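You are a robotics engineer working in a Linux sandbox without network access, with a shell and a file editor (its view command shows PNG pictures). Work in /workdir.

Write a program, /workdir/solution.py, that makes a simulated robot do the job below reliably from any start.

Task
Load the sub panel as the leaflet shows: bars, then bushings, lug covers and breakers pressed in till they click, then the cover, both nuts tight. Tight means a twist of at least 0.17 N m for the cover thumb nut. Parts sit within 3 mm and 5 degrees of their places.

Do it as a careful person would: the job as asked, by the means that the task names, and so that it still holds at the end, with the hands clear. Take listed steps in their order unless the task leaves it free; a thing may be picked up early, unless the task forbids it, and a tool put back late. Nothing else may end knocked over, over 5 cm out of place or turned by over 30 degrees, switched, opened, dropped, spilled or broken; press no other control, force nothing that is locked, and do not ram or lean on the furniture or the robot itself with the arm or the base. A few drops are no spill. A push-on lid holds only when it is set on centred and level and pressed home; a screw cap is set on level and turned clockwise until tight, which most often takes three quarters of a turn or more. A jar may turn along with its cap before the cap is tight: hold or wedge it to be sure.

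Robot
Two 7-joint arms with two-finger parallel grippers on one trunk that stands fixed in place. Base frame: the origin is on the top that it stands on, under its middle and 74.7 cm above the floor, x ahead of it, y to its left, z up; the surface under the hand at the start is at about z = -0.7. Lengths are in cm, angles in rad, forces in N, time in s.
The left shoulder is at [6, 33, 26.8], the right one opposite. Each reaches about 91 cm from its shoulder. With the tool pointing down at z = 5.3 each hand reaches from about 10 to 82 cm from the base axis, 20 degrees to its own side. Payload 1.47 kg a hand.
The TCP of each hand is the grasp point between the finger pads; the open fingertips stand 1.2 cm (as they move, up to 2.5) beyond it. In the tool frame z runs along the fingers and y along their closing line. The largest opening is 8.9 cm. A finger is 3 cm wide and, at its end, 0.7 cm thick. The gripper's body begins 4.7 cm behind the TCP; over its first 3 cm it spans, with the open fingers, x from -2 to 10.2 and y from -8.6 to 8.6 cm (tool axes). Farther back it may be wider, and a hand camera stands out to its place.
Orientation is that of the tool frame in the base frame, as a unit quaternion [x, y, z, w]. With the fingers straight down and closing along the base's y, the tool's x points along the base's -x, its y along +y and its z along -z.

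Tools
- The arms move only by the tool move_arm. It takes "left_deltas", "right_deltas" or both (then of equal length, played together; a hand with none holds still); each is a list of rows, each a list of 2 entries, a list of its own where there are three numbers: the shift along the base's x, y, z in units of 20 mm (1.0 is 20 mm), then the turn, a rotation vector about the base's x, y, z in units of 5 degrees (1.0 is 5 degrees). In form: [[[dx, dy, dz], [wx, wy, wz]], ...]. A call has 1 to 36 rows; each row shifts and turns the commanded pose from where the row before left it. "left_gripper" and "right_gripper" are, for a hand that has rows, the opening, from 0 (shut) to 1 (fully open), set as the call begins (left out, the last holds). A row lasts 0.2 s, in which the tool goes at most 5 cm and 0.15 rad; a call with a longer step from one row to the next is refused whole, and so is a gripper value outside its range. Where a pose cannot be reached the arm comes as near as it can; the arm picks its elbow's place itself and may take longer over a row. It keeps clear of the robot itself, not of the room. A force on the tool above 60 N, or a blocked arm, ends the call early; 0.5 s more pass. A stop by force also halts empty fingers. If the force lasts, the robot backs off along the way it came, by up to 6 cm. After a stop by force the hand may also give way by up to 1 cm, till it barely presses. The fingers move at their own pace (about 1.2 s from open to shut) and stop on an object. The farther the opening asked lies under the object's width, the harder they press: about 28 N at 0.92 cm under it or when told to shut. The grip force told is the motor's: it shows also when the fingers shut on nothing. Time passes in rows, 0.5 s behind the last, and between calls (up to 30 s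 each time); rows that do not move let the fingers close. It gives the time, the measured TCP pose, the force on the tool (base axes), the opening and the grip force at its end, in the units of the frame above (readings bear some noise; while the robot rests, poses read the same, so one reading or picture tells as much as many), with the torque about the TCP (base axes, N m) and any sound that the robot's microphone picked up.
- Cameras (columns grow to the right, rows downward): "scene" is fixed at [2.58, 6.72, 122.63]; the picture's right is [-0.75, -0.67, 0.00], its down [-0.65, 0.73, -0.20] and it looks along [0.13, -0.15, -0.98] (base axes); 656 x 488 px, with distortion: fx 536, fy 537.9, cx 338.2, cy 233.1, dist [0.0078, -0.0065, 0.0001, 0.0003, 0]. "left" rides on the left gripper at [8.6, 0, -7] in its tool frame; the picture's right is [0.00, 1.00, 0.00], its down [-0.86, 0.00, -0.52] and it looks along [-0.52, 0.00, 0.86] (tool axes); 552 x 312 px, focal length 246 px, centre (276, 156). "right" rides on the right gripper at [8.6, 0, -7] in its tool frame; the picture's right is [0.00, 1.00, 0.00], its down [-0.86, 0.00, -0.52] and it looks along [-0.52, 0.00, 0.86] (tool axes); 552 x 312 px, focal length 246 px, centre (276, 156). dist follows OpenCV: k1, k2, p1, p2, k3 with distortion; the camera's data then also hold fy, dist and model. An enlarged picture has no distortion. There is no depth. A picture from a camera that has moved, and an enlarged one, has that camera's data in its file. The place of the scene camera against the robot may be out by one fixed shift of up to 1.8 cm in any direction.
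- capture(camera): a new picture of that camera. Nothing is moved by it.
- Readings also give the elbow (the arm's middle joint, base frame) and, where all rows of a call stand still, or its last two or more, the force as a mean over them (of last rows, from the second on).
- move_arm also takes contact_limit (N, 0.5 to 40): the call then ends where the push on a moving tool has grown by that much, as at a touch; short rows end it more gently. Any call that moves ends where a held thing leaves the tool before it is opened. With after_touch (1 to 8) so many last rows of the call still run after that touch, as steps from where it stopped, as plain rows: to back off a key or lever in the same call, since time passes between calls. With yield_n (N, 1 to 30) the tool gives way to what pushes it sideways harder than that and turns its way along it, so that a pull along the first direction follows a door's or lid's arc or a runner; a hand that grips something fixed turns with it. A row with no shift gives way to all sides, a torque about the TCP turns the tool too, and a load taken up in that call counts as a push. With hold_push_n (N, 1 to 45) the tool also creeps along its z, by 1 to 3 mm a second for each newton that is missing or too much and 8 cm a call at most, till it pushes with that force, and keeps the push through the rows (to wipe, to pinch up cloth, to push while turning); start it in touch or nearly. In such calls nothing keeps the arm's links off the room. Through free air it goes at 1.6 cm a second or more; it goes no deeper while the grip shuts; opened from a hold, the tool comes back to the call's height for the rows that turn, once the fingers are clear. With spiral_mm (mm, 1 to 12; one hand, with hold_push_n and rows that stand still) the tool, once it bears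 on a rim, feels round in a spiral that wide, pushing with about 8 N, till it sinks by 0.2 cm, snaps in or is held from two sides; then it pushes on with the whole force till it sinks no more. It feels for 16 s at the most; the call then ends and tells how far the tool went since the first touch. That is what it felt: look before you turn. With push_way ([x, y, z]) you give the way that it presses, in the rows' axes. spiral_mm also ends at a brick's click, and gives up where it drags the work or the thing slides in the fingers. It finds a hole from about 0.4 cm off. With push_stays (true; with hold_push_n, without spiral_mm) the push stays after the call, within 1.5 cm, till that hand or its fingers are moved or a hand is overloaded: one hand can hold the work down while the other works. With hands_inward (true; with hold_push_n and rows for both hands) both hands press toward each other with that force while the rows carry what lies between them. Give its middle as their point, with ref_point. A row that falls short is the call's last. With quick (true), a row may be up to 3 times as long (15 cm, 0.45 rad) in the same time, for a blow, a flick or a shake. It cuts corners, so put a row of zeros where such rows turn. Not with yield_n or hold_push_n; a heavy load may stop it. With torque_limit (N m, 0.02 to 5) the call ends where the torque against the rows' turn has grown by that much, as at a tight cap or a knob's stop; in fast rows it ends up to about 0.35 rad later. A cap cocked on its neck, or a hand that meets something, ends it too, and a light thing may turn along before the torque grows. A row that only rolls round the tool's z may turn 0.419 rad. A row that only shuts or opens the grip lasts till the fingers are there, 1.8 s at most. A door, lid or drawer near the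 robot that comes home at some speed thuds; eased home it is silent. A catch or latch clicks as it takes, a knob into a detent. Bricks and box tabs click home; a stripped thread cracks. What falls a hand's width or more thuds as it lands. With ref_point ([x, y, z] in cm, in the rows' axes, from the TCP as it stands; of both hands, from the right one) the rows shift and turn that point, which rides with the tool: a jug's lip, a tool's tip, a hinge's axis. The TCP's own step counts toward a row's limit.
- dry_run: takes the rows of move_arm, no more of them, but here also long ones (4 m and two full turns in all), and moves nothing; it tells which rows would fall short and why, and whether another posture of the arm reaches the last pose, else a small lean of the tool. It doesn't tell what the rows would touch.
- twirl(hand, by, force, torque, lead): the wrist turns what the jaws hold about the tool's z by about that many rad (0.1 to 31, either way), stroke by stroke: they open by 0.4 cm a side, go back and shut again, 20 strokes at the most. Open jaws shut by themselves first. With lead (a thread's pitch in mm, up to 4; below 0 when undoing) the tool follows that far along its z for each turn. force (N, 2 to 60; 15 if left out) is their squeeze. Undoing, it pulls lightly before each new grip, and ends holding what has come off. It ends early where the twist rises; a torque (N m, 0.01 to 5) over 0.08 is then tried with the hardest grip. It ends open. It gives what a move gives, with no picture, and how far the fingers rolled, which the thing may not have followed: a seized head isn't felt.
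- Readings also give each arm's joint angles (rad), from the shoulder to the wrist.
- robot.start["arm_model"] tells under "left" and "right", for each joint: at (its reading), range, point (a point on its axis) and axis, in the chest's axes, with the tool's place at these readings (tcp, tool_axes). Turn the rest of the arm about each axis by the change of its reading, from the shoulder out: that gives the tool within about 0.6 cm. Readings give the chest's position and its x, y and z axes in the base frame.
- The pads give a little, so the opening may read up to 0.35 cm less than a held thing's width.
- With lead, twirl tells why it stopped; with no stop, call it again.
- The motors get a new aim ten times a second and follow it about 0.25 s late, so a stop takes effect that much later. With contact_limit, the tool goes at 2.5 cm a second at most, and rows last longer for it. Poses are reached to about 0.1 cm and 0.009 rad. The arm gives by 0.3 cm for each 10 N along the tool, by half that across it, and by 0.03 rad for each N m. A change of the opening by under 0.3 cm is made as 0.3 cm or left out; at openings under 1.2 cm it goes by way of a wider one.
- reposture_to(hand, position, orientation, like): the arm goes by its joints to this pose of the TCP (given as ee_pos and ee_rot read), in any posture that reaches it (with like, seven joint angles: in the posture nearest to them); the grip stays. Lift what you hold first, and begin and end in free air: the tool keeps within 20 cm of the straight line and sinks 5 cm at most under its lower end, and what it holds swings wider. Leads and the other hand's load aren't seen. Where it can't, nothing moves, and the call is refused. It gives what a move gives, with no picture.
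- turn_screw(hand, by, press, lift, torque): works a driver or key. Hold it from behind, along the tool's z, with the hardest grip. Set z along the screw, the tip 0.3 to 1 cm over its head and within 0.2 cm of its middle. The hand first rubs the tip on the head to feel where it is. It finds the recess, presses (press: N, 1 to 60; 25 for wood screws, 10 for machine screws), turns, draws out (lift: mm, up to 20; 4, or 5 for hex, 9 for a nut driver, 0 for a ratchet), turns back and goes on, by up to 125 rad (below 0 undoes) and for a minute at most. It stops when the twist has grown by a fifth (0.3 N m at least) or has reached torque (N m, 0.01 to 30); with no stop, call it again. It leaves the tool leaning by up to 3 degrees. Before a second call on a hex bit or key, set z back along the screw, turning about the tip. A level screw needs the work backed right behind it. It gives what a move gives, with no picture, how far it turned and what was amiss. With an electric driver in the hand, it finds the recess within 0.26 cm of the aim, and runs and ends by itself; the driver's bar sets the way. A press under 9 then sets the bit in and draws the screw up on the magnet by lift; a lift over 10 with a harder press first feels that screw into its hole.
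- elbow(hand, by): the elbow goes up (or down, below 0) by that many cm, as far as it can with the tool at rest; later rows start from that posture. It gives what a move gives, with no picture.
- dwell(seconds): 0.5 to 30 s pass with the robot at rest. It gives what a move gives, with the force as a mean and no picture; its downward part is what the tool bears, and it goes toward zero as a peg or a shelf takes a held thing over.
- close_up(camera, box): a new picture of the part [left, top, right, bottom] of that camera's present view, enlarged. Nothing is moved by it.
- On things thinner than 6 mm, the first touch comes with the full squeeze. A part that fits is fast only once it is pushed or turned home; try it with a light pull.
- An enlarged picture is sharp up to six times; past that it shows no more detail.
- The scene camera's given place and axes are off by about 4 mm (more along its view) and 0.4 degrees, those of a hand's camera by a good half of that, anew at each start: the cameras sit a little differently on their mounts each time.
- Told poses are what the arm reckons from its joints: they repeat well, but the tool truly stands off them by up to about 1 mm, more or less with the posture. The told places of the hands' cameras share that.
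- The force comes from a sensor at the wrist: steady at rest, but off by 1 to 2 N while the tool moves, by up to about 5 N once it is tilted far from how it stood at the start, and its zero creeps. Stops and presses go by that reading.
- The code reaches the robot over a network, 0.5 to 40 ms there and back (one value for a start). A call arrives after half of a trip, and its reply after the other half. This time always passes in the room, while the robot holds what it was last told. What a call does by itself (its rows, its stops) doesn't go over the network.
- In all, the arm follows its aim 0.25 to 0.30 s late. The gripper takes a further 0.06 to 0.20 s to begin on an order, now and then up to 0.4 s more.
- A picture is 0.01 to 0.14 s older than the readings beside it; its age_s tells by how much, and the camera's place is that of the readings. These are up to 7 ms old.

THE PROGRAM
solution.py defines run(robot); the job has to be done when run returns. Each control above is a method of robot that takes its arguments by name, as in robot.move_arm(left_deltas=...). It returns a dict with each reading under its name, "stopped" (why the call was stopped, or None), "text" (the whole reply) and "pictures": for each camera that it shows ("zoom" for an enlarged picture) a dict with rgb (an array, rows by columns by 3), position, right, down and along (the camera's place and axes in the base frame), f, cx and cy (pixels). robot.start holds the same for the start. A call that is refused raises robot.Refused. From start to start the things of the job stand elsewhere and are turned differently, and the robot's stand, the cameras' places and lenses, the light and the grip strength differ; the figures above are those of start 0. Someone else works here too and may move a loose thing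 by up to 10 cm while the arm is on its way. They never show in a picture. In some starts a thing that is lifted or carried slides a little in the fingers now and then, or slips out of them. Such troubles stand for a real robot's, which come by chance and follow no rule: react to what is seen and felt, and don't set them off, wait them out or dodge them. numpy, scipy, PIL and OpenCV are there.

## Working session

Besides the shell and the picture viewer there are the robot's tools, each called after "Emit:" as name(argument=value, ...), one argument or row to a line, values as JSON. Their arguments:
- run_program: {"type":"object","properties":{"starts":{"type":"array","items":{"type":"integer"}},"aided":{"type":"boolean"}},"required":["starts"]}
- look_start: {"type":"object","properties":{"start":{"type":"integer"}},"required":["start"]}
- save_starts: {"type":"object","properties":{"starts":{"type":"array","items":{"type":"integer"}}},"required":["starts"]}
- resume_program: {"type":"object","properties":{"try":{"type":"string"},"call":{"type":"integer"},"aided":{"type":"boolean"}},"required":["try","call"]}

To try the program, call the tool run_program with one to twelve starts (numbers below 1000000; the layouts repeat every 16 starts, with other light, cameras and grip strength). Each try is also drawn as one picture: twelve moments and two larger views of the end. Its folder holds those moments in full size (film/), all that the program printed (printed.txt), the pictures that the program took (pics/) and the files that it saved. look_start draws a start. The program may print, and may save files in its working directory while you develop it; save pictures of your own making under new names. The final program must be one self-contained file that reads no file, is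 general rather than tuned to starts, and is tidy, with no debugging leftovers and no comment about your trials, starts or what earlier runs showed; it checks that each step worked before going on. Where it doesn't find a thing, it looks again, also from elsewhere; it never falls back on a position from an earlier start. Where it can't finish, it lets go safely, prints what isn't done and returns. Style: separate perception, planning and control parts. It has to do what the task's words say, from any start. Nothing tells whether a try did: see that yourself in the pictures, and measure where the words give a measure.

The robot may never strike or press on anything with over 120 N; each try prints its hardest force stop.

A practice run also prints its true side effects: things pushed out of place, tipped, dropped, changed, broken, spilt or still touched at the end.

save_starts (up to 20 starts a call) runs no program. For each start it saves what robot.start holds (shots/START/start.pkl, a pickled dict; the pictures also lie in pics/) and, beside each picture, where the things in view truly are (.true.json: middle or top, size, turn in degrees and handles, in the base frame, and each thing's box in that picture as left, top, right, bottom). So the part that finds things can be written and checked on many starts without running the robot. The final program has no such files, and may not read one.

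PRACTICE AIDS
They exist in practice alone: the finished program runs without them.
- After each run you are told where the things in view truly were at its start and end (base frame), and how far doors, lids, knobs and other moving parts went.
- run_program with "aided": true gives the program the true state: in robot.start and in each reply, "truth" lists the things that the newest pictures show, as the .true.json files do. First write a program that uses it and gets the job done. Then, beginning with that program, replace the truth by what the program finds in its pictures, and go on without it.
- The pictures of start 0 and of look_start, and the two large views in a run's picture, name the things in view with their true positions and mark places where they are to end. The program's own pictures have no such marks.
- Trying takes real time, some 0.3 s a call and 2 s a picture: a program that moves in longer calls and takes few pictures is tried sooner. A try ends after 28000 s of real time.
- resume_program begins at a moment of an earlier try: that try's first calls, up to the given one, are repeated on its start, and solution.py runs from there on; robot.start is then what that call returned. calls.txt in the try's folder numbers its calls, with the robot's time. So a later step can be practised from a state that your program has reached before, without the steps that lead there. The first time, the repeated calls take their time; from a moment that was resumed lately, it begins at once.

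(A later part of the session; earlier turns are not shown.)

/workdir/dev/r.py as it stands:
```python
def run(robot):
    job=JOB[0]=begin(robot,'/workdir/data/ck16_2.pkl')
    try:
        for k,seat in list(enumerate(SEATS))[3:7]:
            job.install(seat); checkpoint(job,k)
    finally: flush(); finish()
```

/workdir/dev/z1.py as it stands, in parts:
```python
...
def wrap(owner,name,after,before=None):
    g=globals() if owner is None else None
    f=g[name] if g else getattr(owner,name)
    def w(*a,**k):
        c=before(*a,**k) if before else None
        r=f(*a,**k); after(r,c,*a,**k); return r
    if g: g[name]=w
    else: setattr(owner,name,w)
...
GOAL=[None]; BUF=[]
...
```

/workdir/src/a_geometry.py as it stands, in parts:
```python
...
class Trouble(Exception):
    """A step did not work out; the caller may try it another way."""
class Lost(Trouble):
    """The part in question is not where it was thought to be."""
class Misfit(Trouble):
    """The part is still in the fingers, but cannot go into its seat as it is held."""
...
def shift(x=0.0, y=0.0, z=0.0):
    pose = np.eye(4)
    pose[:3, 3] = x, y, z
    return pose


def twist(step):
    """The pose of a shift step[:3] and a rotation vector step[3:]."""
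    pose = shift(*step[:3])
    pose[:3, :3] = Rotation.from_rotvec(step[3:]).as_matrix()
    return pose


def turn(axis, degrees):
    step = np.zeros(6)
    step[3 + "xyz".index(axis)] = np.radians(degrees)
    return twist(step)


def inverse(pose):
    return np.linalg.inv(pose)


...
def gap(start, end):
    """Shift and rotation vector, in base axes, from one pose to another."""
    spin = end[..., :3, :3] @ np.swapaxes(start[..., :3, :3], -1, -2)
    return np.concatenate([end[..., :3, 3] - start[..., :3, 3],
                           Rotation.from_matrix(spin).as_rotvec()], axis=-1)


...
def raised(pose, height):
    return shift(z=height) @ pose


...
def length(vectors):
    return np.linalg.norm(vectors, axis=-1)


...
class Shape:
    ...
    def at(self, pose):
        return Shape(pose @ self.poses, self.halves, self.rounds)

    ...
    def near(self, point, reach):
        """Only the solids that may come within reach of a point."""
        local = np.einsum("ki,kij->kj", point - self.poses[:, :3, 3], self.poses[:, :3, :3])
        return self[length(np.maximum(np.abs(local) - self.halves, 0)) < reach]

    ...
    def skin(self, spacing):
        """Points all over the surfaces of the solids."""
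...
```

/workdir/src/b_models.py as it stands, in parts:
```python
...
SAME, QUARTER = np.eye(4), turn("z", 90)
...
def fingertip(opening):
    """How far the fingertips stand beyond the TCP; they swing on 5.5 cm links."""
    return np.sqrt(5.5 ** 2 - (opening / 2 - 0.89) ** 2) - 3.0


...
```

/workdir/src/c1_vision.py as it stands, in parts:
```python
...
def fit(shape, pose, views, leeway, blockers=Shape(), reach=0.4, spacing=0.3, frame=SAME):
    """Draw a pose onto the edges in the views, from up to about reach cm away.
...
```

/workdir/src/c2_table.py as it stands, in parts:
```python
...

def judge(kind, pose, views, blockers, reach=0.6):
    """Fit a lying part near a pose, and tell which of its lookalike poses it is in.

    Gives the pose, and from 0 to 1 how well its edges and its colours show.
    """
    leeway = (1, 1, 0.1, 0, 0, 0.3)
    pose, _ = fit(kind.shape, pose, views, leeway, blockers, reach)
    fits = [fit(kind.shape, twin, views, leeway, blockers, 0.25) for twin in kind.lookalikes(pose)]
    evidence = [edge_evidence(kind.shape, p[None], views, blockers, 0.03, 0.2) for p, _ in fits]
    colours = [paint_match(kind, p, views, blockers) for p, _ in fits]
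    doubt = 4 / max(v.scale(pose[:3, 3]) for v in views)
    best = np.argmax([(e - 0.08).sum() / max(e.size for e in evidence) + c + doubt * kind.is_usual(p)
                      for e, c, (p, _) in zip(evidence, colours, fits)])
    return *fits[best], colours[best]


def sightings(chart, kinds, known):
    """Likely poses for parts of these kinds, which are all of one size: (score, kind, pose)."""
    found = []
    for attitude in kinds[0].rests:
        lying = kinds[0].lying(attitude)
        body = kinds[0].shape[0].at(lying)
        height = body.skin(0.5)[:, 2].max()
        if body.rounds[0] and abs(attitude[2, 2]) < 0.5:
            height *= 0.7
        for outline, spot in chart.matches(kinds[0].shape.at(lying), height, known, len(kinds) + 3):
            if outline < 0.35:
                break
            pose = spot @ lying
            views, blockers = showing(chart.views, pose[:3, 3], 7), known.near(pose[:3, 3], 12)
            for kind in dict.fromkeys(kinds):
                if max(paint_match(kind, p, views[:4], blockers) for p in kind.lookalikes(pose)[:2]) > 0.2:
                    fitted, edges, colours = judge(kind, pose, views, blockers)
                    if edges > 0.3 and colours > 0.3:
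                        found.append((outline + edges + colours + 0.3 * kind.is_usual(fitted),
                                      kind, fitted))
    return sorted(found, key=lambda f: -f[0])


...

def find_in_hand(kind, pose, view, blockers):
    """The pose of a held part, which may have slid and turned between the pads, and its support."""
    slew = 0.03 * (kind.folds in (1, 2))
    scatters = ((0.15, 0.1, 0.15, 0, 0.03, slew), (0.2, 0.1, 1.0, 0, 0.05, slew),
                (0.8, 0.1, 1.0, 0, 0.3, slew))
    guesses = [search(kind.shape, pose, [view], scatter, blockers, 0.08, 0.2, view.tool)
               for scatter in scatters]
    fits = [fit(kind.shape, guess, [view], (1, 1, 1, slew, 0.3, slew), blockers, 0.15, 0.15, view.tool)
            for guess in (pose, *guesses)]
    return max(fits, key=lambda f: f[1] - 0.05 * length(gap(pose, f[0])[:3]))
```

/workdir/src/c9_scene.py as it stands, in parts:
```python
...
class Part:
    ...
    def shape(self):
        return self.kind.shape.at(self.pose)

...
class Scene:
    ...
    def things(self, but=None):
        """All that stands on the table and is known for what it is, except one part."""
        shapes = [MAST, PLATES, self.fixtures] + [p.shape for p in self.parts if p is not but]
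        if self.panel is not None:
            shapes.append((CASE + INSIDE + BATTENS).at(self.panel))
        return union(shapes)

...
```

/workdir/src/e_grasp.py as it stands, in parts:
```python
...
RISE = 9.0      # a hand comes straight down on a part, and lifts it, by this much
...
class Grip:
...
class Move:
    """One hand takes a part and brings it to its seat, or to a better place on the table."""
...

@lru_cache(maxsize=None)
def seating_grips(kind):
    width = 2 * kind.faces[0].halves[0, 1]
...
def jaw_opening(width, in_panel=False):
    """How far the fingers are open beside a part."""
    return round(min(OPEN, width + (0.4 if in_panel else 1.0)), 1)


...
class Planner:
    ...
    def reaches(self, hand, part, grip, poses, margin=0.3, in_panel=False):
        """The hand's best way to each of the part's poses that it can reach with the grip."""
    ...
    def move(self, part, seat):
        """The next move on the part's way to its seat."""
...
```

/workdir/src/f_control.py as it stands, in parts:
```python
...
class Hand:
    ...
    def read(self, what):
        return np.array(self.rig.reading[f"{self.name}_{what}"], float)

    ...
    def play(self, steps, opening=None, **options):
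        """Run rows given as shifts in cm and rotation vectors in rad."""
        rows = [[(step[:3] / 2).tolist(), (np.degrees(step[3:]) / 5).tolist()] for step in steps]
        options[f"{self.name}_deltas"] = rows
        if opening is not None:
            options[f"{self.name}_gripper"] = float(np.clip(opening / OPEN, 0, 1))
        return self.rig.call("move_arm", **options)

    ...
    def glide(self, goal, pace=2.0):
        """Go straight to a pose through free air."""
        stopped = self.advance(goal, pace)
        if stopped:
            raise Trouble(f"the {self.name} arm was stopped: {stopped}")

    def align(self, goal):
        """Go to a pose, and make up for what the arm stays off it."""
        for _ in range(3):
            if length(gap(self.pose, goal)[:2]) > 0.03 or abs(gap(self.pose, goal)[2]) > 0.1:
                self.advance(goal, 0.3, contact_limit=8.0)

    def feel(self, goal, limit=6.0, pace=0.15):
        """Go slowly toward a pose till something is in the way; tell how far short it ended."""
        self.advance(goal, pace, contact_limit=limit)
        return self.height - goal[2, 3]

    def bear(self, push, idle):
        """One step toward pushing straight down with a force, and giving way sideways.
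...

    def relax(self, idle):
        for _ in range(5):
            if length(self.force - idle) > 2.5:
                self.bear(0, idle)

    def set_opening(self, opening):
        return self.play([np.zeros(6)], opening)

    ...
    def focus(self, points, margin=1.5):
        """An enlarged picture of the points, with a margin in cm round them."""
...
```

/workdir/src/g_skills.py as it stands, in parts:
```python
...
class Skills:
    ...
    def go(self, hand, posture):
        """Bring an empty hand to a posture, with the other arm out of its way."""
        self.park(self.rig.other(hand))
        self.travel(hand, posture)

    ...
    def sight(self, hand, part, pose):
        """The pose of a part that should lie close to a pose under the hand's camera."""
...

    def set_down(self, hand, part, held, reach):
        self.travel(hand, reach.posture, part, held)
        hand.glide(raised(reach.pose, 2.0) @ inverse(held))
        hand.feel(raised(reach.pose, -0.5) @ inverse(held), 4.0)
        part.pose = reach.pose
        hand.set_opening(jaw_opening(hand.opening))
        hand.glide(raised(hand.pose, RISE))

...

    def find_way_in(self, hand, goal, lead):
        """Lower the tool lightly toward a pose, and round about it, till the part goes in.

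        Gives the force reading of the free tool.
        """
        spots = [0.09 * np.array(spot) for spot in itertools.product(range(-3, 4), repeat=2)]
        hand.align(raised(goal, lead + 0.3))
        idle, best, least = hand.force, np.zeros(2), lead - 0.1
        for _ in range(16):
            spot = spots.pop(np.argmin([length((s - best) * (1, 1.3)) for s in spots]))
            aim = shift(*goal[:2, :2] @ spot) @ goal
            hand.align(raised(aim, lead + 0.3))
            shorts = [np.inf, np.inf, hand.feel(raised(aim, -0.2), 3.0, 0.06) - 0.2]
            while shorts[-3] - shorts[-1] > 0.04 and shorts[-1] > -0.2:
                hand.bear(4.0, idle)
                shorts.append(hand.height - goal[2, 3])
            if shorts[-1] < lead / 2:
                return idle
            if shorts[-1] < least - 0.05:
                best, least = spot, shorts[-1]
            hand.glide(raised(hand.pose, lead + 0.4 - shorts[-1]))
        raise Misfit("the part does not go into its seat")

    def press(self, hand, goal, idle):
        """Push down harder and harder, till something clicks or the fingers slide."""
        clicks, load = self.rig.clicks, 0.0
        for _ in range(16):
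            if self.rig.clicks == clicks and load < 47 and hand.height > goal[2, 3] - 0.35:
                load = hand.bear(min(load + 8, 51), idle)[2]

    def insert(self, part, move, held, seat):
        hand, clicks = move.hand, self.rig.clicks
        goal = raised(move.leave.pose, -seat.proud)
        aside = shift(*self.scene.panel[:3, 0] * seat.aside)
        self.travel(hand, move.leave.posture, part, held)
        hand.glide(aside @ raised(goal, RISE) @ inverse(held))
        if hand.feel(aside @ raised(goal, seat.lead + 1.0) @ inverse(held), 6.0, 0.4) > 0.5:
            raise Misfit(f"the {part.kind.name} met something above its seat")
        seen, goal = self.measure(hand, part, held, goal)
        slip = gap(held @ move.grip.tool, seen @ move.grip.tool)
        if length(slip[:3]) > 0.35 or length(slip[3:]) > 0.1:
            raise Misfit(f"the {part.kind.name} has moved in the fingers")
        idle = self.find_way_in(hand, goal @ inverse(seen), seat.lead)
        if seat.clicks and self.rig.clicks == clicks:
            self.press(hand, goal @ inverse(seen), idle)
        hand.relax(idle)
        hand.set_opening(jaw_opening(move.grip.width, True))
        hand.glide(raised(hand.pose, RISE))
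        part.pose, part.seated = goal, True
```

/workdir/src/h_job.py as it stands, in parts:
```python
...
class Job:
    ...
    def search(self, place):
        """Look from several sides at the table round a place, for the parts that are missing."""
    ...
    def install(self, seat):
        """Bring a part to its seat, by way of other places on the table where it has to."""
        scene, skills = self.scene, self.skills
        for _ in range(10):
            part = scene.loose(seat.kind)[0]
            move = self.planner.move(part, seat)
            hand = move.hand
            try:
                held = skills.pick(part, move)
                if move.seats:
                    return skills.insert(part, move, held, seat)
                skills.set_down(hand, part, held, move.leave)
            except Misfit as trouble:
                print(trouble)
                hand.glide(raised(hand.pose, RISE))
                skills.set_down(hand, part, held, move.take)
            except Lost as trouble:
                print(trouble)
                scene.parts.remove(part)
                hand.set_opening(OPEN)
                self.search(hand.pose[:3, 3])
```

View /workdir/pics/a.png

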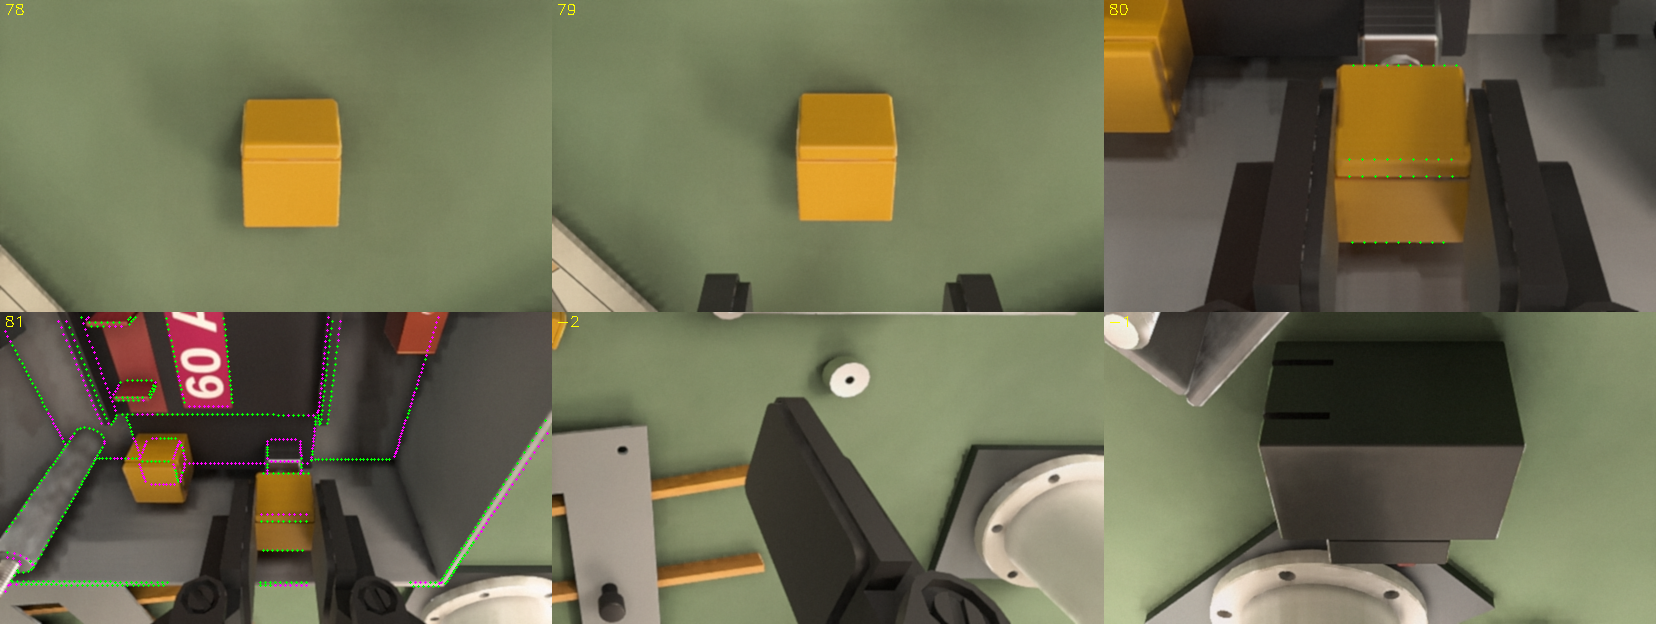

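```bash
cd /workdir; python3 dev/lg.py 025 left 480 485 | cut -c1-190; python3 dev/lg.py 025 left 928 934 | cut -c1-190; python3 - <<'E'
p='src/c2_table.py'; s=open(p).read()
a=s.index('def find_in_hand')
s=s[:a]+'''def find_in_hand(kind, pose, view, blockers):
    """The pose of a held part, which may have slid and turned between the pads, and its support.

    One view tells little of depth and pitch, so the fits are kept close to their guesses.
    """
    slew = 0.03 * (kind.folds in (1, 2))
    guesses = [search(kind.shape, pose, [view], scatter, blockers, 0.08, 0.2, view.tool)
               for scatter in ((0.1, 0.1, 1.0, slew, 0.02, slew), (0.8, 0.1, 1.0, slew, 0.3, slew))]
    fits = [fit(kind.shape, guess, [view], (0.008, 0.008, 0.008, slew, 0.003, slew), blockers,
                0.15, 0.15, view.tool) for guess in (pose, *guesses)]
    return fits[np.argmax(np.subtract([support for _, support in fits], (0, 0.12, 0.2)))]


'''
open(p,'w').write(s)

p='src/e_grasp.py'; s=open(p).read()
s=s.replace('''@lru_cache(maxsize=None)
def carrying_grips''','''def pressing_grips(kind):
    """Ways to set the shut fingertips on the middle of a part's top."""
    top = kind.middle @ kind.middle @ turn("y", 180)
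    return [Grip(top @ turn("x", lean) @ shift(0, -0.6 * np.sign(lean), -fingertip(0)), 0, abs(lean) / 8)
            for lean in (0, -8, 8, -15, 15)]


@lru_cache(maxsize=None)
def carrying_grips''')
s+='''    def pressing(self, part):
        """A hand, a posture over the part and a pose of the tool to press it home with."""
        poses = np.array([part.pose @ turn("z", a) for a in range(0, 360, 10)])
        options = [Move(hand, grip, reach, reach, True) for hand in self.hands
                   for grip in pressing_grips(part.kind)
                   for reach in self.reaches(hand, part, grip, poses, 0.25, True)]
        if not options:
            raise Trouble(f"no hand can press on the {part.kind.name}")
        best = min(options, key=lambda m: m.cost + length(m.take.posture - m.hand.posture))
        return best.hand, best.take.posture, best.take.pose @ best.grip.tool


'''
s=s.replace("\n\n\n    def pressing","\n\n    def pressing")
open(p,'w').write(s)

p='src/g_skills.py'; s=open(p).read()
a=s.index('    def sight'); b=s.index('    def set_down')
s=s[:a]+'''    def sight(self, hand, part, pose, views):
        """Take one more view of a part that should lie near a pose; give the pose that all show."""
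        kind, blockers = part.kind, self.scene.things(part).near(pose[:3, 3], 20)
        views.append(hand.focus(kind.shape.at(pose).skin(1.0), 1.0 if views else 2.0))
        if len(views) > 1:
            return fit(kind.shape, pose, views, (1, 1, 1, 0, 0, 0.1 * (kind.folds > 0)), blockers, 0.25, 0.2)[0]
        seen, edges, colours = judge(kind, pose, views, blockers, trust=0.1 if pose[2, 2] > 0.9 else 1)
        if edges < 0.4 or colours < 0.2:
            raise Lost(f"the {kind.name} is not where it was")
        part.pose = min(seen @ kind.spins, key=lambda p: length(gap(pose, p)[3:]))
        if length(gap(pose, part.pose) * (1, 1, 1, 5, 5, 5)) > 1.2:
            raise Trouble(f"the {kind.name} lies otherwise than was thought")
        return part.pose if kind.folds else shift(*gap(pose, seen)[:3]) @ pose

    def pick(self, part, move):
        """Grip and lift the part; give its pose in the tool frame."""
        hand, grip, pose, views = move.hand, move.grip, move.take.pose, []
        hand.set_opening(jaw_opening(grip.width))
        self.go(hand, move.take.posture)
        for height in (4.5, 0):
            pose = self.sight(hand, part, pose, views)
            hand.glide(raised(pose @ grip.tool, height + 3.5))
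            if hand.feel(raised(pose @ grip.tool, height), pace=0.4) > 0.3:
                hand.glide(raised(hand.pose, RISE - height))
                raise Lost(f"the fingers met something on their way to the {part.kind.name}")
        hand.align(pose @ grip.tool)
        hand.set_opening(max(0, grip.width - 1.2))
        held = inverse(hand.pose) @ self.sight(hand, part, pose, views)
        hand.glide(raised(hand.pose, RISE))
        if abs(hand.opening - grip.width + 0.1) > 0.35:
            raise Lost(f"the grip on the {part.kind.name} failed")
        return twist(gap(SAME, held @ grip.tool) * (1, 0, 1, 0, 1, 0)) @ inverse(grip.tool)

'''+s[b:]
a=s.index('    def find_way_in'); b=s.index('    def insert')
s=s[:a]+'''    def find_way_in(self, hand, goal, lead):
        """Lower the tool lightly toward a pose, and feel round about it till the part goes in.

        Gives the force reading of the free tool.
        """
        for along in (0, -0.12, 0.12):
            aim = shift(*goal[:2, 0] * along) @ goal
            hand.align(raised(aim, lead + 0.3))
            idle = hand.force
            hand.feel(raised(aim, -0.2), 3.0, 0.06)
            if hand.sink(goal, idle) > lead / 2:
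                hand.spiral()
            if hand.sink(goal, idle) < lead / 2:
                return idle
            hand.relax(idle)
            hand.glide(raised(hand.pose, 0.5))
        raise Misfit("the part does not go into its seat")

    def press(self, hand, lowest, idle):
        """Push down harder and harder, till something clicks or the tool is at its lowest."""
        clicks, load = self.rig.clicks, 0.0
        for _ in range(16):
            if self.rig.clicks == clicks and load < 47 and hand.height > lowest:
                load = hand.bear(min(load + 8, 51), idle)[2]

    def press_home(self, part):
        """Press on a part that stands in its seat with the shut fingertips."""
        hand, posture, tool = self.planner.pressing(part)
        hand.set_opening(0)
        self.go(hand, posture)
        hand.glide(raised(tool, RISE - 1))
        hand.feel(raised(tool, 1.0), pace=0.4)
        idle = hand.force
        if hand.feel(raised(tool, -0.3), 4.0) < 0.9:
            self.press(hand, tool[2, 3] - 0.5, idle)
            hand.relax(idle)
        hand.glide(raised(hand.pose, RISE))

'''+s[b:]
s=s.replace("self.press(hand, goal @ inverse(seen), idle)","self.press(hand, (goal @ inverse(seen))[2, 3] - 0.3, idle)")
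s=s.replace('''        part.pose, part.seated = goal, True
''','''        part.pose = goal
        if seat.clicks and self.rig.clicks == clicks:
            self.press_home(part)
        part.seated = True
''').replace("length(slip[:3]) > 0.35","length(slip[:3]) > 0.25")
open(p,'w').write(s)

p='src/f_control.py'; s=open(p).read()
s=s.replace('''    def relax(self''','''    def sink(self, goal, idle):
        """Bear down lightly while the tool gets nearer to a pose; tell how far short it stays."""
        heights = [np.inf, np.inf, self.height]
        while heights[-3] - heights[-1] > 0.04 and heights[-1] > goal[2, 3]:
            self.bear(4.0, idle)
            heights.append(self.height)
        return heights[-1] - goal[2, 3]

    def spiral(self):
        self.play(np.zeros((6, 6)), hold_push_n=8, spiral_mm=3, push_way=[0, 0, -1])

    def relax(self''')
open(p,'w').write(s)

p='src/c2_table.py'; s=open(p).read()
s=s.replace("def judge(kind, pose, views, blockers, reach=0.6):","def judge(kind, pose, views, blockers, trust=0.0):").replace("leeway, blockers, reach)\n    fits","leeway, blockers, 0.6)\n    fits")
s=s.replace('''    Gives the pose, and from 0 to 1 how well its edges and its colours show.
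''','''    Trust speaks for the given one. Gives the pose, and from 0 to 1 how well its edges
    and its colours show.
''').replace('''                      for e, c, (p, _) in zip(evidence, colours, fits)])''','''                      + trust * (e is evidence[0]) for e, c, (p, _) in zip(evidence, colours, fits)])''')
open(p,'w').write(s)
p='src/h_job.py'; s=open(p).read()
s=s.replace('''                self.search(hand.pose[:3, 3])
''','''                self.search(hand.pose[:3, 3])
            except Trouble as trouble:
                print(trouble)
        raise Trouble(f"the {seat.kind.name} could not be seated")
''').replace("for _ in range(10)","for _ in range(6)")
open(p,'w').write(s)
E
cat >> dev/z1.py <<'E'
def _sp(r,c,hand):
    d=gap(GOAL[0],hand.pose)[:3]; BUF.append('spiral[%.2f,%.2f>%.2f]'%(*d[:2]@GOAL[0][:2,:2],d[2]))
wrap(Hand,'spiral',_sp)
wrap(Skills,'press_home',lambda *a:0,lambda *a:BUF.append('FINGERTIP'))
E
cp runs/025_start16/ck_3.pkl data/ck16_3.pkl; sed -i 's/ck16_2/ck16_3/; s/\[3:7\]/[4:8]/' dev/r.py; dev/mk.sh dev/z1.py dev/r.py
```

```text
480 move_arm {contact_limit: 6.0} [39.87,17.3,3.1] F [0.2,0.0,0.6] T [0.0,0.04,0.02] 3.12 0.1
481 move_arm {left_gripper: 0.0990990990990991} [39.88,17.3,3.1] F [0.2,0.0,0.9] T [0.0,0.02,0.02] 2.08 28.1
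482 move_arm {} [39.79,17.28,12.13] F [0.3,0.4,0.5] T [-0.05,0.03,0.01] 2.08 27.4
483 move_arm {left_gripper: 1.0} [40.46,15.19,17.96] F [0.3,0.1,0.3] T [-0.02,0.05,0.0] 8.88 0.1
484 reposture_to {hand: left, } [30.35,11.9,20.98] F [0.3,0.3,0.4] T [-0.05,0.04,-0.03] 8.88 0.1
485 close_up {camera: left, }  F  T   
928 close_up {camera: left, }  F  T   
929 move_arm {} [25.87,9.42,18.23] F [0.7,0.6,0.4] T [-0.11,0.12,0.02] 2.08 28.1
930 reposture_to {hand: left, } [45.82,15.64,16.97] F [0.3,0.4,0.4] T [-0.07,0.06,0.01] 2.08 28.4
931 reposture_to {hand: left, } [45.81,15.61,11.93] F [0.5,0.4,0.5] T [-0.07,0.1,0.02] 2.08 27.9
932 move_arm {} [45.73,15.62,4.98] F [0.4,0.2,0.5] T [-0.06,0.07,0.01] 2.08 27.8
933 move_arm {contact_limit: 4.0} [45.77,15.61,3.06] F [0.5,0.6,1.4] T [-0.09,0.12,0.02] 2.08 27.0 stopped in row 16 (left hand): the force on the tool changed by as much as was asked; the 
934 move_arm {left_gripper: 0.3490990990990991} [45.76,15.61,3.05] F [0.8,0.7,0.9] T [-0.13,0.14,0.02] 3.12 0.0
```

Emit:
resume_program(
  try="025_start16",
  call=381,
  aided=true,
)

```text
start 16: the program crashed; ended at 906 s after 314 calls; force stops 0; side effects: none; picture: runs/026_start16/film.png
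truly, at the start (base frame, cm): silver neutral bar middle [40.3, -51.8, 0.1], turned -90.0 degrees; copper ground bar middle [44.2, -18.8, 0.1], turned -120.0 degrees; gray panel cover middle [46.5, 40.3, 2.0], turned 97.0 degrees; black double breaker middle [17.4, -26.0, 1.8], turned -105.0 degrees; black single breaker middle [34.5, -36.9, 0.6], turned 126.0 degrees; gray double breaker middle [43.7, 1.6, 1.8], turned -25.0 degrees; white single breaker middle [32.6, -49.4, 0.6], turned 158.0 degrees; black single breaker middle [56.9, -32.6, 0.6], turned -87.0 degrees; black cable bushing middle [15.5, 16.5, 0.5], turned -164.0 degrees; yellow lug cover middle [26.6, 14.6, 0.4], turned -109.0 degrees; cover thumb nut middle [34.6, 14.2, 0.1], turned -70.0 degrees; black cable bushing middle [15.1, -5.7, 0.5], turned -180.0 degrees; yellow lug cover middle [39.8, 16.9, 0.4], turned 157.0 degrees; cover thumb nut middle [25.5, 20.1, 0.1], turned -80.0 degrees; leaflet middle [63.5, -1.4, 12.6], turned -90.0 degrees
truly, at the end (base frame, cm): silver neutral bar middle [34.8, -2.9, 4.6], turned -90.0 degrees; copper ground bar middle [22.2, -2.8, 4.6], turned -90.0 degrees; gray panel cover middle [46.5, 40.3, 2.0], turned 97.0 degrees; black double breaker middle [17.3, -25.4, 1.8], turned -119.0 degrees; gray single breaker middle [11.5, -45.5, 0.6], turned 102.0 degrees; black single breaker middle [34.5, -36.9, 0.6], turned 126.0 degrees; gray double breaker middle [43.7, 1.6, 1.8], turned -25.0 degrees; white single breaker middle [32.6, -49.4, 0.6], turned 158.0 degrees; black single breaker middle [56.9, -32.6, 0.6], turned -87.0 degrees; black cable bushing middle [25.5, -15.5, 1.8], turned -36.0 degrees; yellow lug cover middle [26.0, 9.9, 4.3], turned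 0.0 degrees; cover thumb nut middle [34.6, 14.2, 0.1], turned -70.0 degrees; black cable bushing middle [31.5, -15.5, 1.8], turned -73.0 degrees; yellow lug cover middle [31.2, 9.9, 4.3], turned 0.0 degrees; cover thumb nut middle [25.5, 20.1, 0.1], turned -80.0 degrees
lug cover left [ -12.3    2.6    7.8 -179.3    0.    15.7] call 396
  inhand [-0.12 -0.    0.14 -0.   -0.78  0.  ] 0.8 shot 3
  panel [-0.07 -0.01  0.15]
    [0.01,-0.00>1.35] 1.36/3 1.35/2 spiral[-0.23,0.06>0.06] 0.05/3 0.05/3
    0.03/8 0.03/13 0.02/20(7) 0.01/24(7) -0.02/30(7) -0.20/30(6)! -0.19/2(7) -0.19/4(5) -0.19/-1(7) -0.19/1(4) -0.19/2
  clicks 1 shot 5 goal [31.12  9.94  4.19] [('ow lug cover', [31.2, 9.9, 4.3], 0.0, 0)]
checkpoint 4 call 424 t 524
  set down lug cover right [ 44. -28.] up 1.0 call 442
lug cover right [ -12.8   -2.6    7.8 -180.     0.     0. ] call 462
  inhand [ 0.02 -0.    0.02  0.   -0.27 -0.  ] 0.86 shot 12
  panel [-0.02 -0.07  0.09]
    [-0.04,-0.02>0.03] 0.03/3 0.03/3 0.03/4 0.03/4
    0.02/6 0.02/13(5) 0.01/16(5) 0.01/22(7) 0.01/25(6) -0.03/30(7) -0.30/28 -0.42/31(4) -0.39/8(8) -0.39/4(8) -0.38/2(8) -0.38/4 -0.37/-0(5) FINGERTIP 1.08/4 1.08/9 1.08/13 1.07/19(6) 1.06/22(7) 1.05/27(8) 1.04/29(5) 0.94/34(9)! 0.97/9(6) 0.97/6(4) 0.98/3 0.98/2 0.98/3
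  clicks 1 shot 14 goal [25.98  9.89  4.23] [('ow lug cover', [26.0, 9.9, 4.3], 0.0, 0)]
checkpoint 5 call 512 t 649
the part slipped out of the fingers
the fingers met something on their way to the 60 A breaker
the fingers met something on their way to the 60 A breaker
the fingers met something on their way to the 60 A breaker
the fingers met something on their way to the 60 A breaker
the fingers met something on their way to the 60 A breaker
Traceback (most recent call last):
  File "solution.py", line 2022, in run
    job.install(seat); checkpoint(job,k)
    ~~~~~~~~~~~^^^^^^
  File "solution.py", line 1928, in install
    raise Trouble(f"the {seat.kind.name} could not be seated")
<run_path>.Trouble: the 60 A breaker could not be seated
```

```bash
cd /workdir && ls && ls src dev data runs && wc -l src/* && cat dev/mk.sh dev/r.py dev/z1.py dev/harness.py
```

```text
__pycache__
data
dev
mont.py
pics
runs
shots
solution.py
src
start0
data:
cal.pkl
ck16_2.pkl
ck16_3.pkl
ck16_bars.pkl
ck16_survey.pkl
scene16.pkl
scene17.pkl
scene18.pkl
scene19.pkl
scene20.pkl
scene21.pkl
scene22.pkl
scene23.pkl
scene24.pkl
scene25.pkl
scene26.pkl
scene27.pkl
scene28.pkl
scene29.pkl
scene30.pkl
scene31.pkl
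survey16.pkl
survey17.pkl
survey18.pkl
survey19.pkl
survey20.pkl
survey21.pkl
survey22.pkl
survey23.pkl
survey24.pkl
survey25.pkl
survey26.pkl
survey27.pkl
survey28.pkl
survey29.pkl
survey30.pkl
survey31.pkl

dev:
V1.pkl
cal4.pkl
chk_grip.py
dims.py
harness.py
kin0.py
kin1.py
lg.py
lib.py
mk.sh
pole.py
q.py
r.py
sh.py
t_cal.py
t_cal2.py
t_cal3.py
t_cam.py
t_col.py
t_det.py
t_fing.py
t_kin.py
t_leaf.py
t_map.py
t_mod.py
t_parts.py
t_plan.py
t_seg.py
tl.py
tri1.py
x1.py
x2.py
x3.py
x4.py
x5.py
x6.py
x_base.py
y1.py
y2.py
y3.py
y_m.py
z1.py

runs:
002_start4
003_start4
004_start4
005_start4
006_start4
007_start4
008_start20
009_start16
009_start17
009_start18
009_start19
010_start16
010_start17
010_start18
010_start19
010_start21
010_start22
010_start23
010_start24
011_start20
011_start25
011_start26
011_start27
011_start28
011_start29
011_start30
011_start31
012_start16
013_start16
014_start16
015_start16
016_start16
017_start16
018_start16
019_start16
020_start16
021_start16
022_start16
023_start16
024_start16
025_start16
026_start16

src:
a_geometry.py
b_models.py
c1_vision.py
c2_table.py
c9_scene.py
d_motion.py
e_grasp.py
f_control.py
g_skills.py
h_job.py
  245 src/a_geometry.py
  220 src/b_models.py
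  297 src/c1_vision.py
  214 src/c2_table.py
   58 src/c9_scene.py
  245 src/d_motion.py
  239 src/e_grasp.py
  165 src/f_control.py
  151 src/g_skills.py
   96 src/h_job.py
 1930 total
#!/bin/bash
cd /workdir
if [ -n "$1" ]; then cat src/[a-z]*.py dev/harness.py "$@" > solution.py; else cat src/[a-z]*.py > solution.py; fi
python3 -m pyflakes solution.py 2>/dev/null || python3 -m py_compile solution.py
def run(robot):
    job=JOB[0]=begin(robot,'/workdir/data/ck16_3.pkl')
    try:
        for k,seat in list(enumerate(SEATS))[4:8]:
            job.install(seat); checkpoint(job,k)
    finally: flush(); finish()
JOB=[None]; TRACE=[True]
def wrap(owner,name,after,before=None):
    g=globals() if owner is None else None
    f=g[name] if g else getattr(owner,name)
    def w(*a,**k):
        c=before(*a,**k) if before else None
        r=f(*a,**k); after(r,c,*a,**k); return r
    if g: g[name]=w
    else: setattr(owner,name,w)
def _fih(r,c,kind,pose,view,bl):
    a,b=inverse(view.tool)@pose,inverse(view.tool)@r[0]
    print('  inhand',np.r_[b[:3,3]-a[:3,3],np.degrees(gap(a,b)[3:])],round(r[1],2),'shot',view.number); SHOTS[view.number]['fits']=[(kind.name,r[0])]
wrap(None,'find_in_hand',_fih)
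def _meas(r,c,sk,hand,part,held,goal):
    P=r[1]@inverse(goal)@sk.scene.panel; SHOTS[-1]['fits']=[(part.kind.name,hand.pose@r[0]),('panel',P)]; print('  panel',gap(goal,r[1])[:3]@hand.pose[:3,:3])
wrap(Skills,'measure',_meas)
GOAL=[None]; BUF=[]
def _fw0(sk,hand,goal,lead): GOAL[0]=goal; BUF.clear()
def flush(*a,**k):
    if BUF: print('   ',' '.join(BUF)[:700]); BUF.clear()
wrap(Skills,'find_way_in',flush,_fw0)
def _bear(r,c,hand,push,idle):
    d=gap(GOAL[0],hand.pose)[:3]; BUF.append('%.2f/%.0f%s%s'%(d[2],r[2],'(%.0f)'%length(r[:2]) if length(r[:2])>4 else '','!' if hand.rig.clicks>c else ''))
wrap(Hand,'bear',_bear,lambda hand,*a:hand.rig.clicks)
def _feel(r,c,hand,goal,limit=6,pace=0):
    if limit==3.0 and GOAL[0] is not None:
        d=gap(GOAL[0],hand.pose)[:3]; BUF.append('[%.2f,%.2f>%.2f]'%(*d[:2]@GOAL[0][:2,:2],d[2]))
wrap(Hand,'feel',_feel)
def truth_near(p,r=2):
    return [(t['name'][-12:],t['centre'],t['yaw'],t.get('tilt')) for t in TRUTH[0] if length(np.array(t['centre'])-p)<r]
TRUTH=[[]]
def _tr(r,c,*a,**k):
    if 'truth' in r: TRUTH[0]=r['truth']
wrap(Rig,'call',_tr)
def _ins0(sk,part,m,held,seat): print(part.kind.name,m.hand.name,p6(inverse(sk.scene.panel)@m.leave.pose@m.grip.tool).round(1),'call',CALLS[0]); return sk.rig.clicks
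def _ins(r,c,sk,part,m,held,seat):
    flush(); view=m.hand.focus(part.shape.skin(1.0),2.0); SHOTS[-1]['fits']=[(part.kind.name,part.pose)]
    print('  clicks',sk.rig.clicks-c,'shot',view.number,'goal',part.middle,truth_near(part.middle))
wrap(Skills,'insert',_ins,_ins0)
def _sd0(sk,hand,part,held,reach): flush(); print('  set down',part.kind.name,hand.name,reach.pose[:2,3].round(0),'up %.1f'%reach.pose[2,2],'call',CALLS[0])
wrap(Skills,'set_down',lambda *a:0,_sd0)
def _sp(r,c,hand):
    d=gap(GOAL[0],hand.pose)[:3]; BUF.append('spiral[%.2f,%.2f>%.2f]'%(*d[:2]@GOAL[0][:2,:2],d[2]))
wrap(Hand,'spiral',_sp)
wrap(Skills,'press_home',lambda *a:0,lambda *a:BUF.append('FINGERTIP'))
# ---- dev harness
import pickle, time, os, re
np.set_printoptions(precision=2,suppress=True,linewidth=170)
K={s.kind.name:s.kind for s in SEATS}
SHOTS=[]; CALLS=[0]; VERBOSE=[False]; LOGF=[]
_vinit=View.__init__
def _rec(self,shot,lens,tool,opening):
    _vinit(self,shot,lens,tool,opening); self.number=len(SHOTS)
    SHOTS.append(dict(shot=dict(shot),fix=lens.fix,table=lens.table,grey=lens.grey,tool=tool,opening=opening,call=CALLS[0]))
View.__init__=_rec
_call=Rig.call
def _logged(self,tool,**a):
    r=_call(self,tool,**a); CALLS[0]+=1
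    LOGF.append('%d %s %s\n   %s'%(CALLS[0],tool,{k:v for k,v in a.items() if 'deltas' not in k},r['text']))
    return r
Rig.call=_logged
def p6(T): return np.r_[T[:3,3],np.degrees(Rotation.from_matrix(T[:3,:3]).as_rotvec())]
def state(job):
    S=job.scene
    return dict(start={k:v for k,v in START[0].items() if k!='pictures'},lens={h.name:vars(h.lens) for h in job.hands},table=S.table,top=vars(S.top),panel=S.panel,
      fixtures=vars(S.fixtures),strays=vars(S.strays),parts=[(p.kind.name,p.pose,p.seated) for p in S.parts],call=CALLS[0])
def checkpoint(job,name):
    pickle.dump(state(job),open('ck_%s.pkl'%name,'wb')); print('checkpoint',name,'call',CALLS[0],'t %.0f'%job.rig.reading['time'])
START=[None]
def begin(robot,ck=None):
    if ck is None:
        START[0]=robot.start; return Job(robot)
    d=pickle.load(open(ck,'rb')); now=robot.start; START[0]=d['start']
    class Proxy:
        start=d['start']
        def __getattr__(s,n): return getattr(robot,n)
    job=Job(Proxy()); CALLS[0]=d['call']
    job.rig.reading=now if 'left_ee_pos' in now else robot.dwell(seconds=0.5)
    for h in job.hands: vars(h.lens).update(d['lens'][h.name])
    S=job.scene; S.table,S.top,S.panel=d['table'],Shape(**d['top']),d['panel']
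    S.fixtures=Shape(**d['fixtures']); S.strays=Shape(**d['strays']); S.parts[:]=[Part(K[n],T,s) for n,T,s in d['parts']]
    return job
def finish(first=0):
    pickle.dump(SHOTS[first:],open('shots.pkl','wb')); open('log.txt','w').write('\n'.join(LOGF))
def brief(job,hand,tag=''):
    r=job.rig.reading; t=r['text']
    print(tag,'F',np.array(r[hand.name+'_wrist_force']),'open',r[hand.name+'_opening'],'stop:',r['stopped'],'| sound:',r.get('sound'))
```

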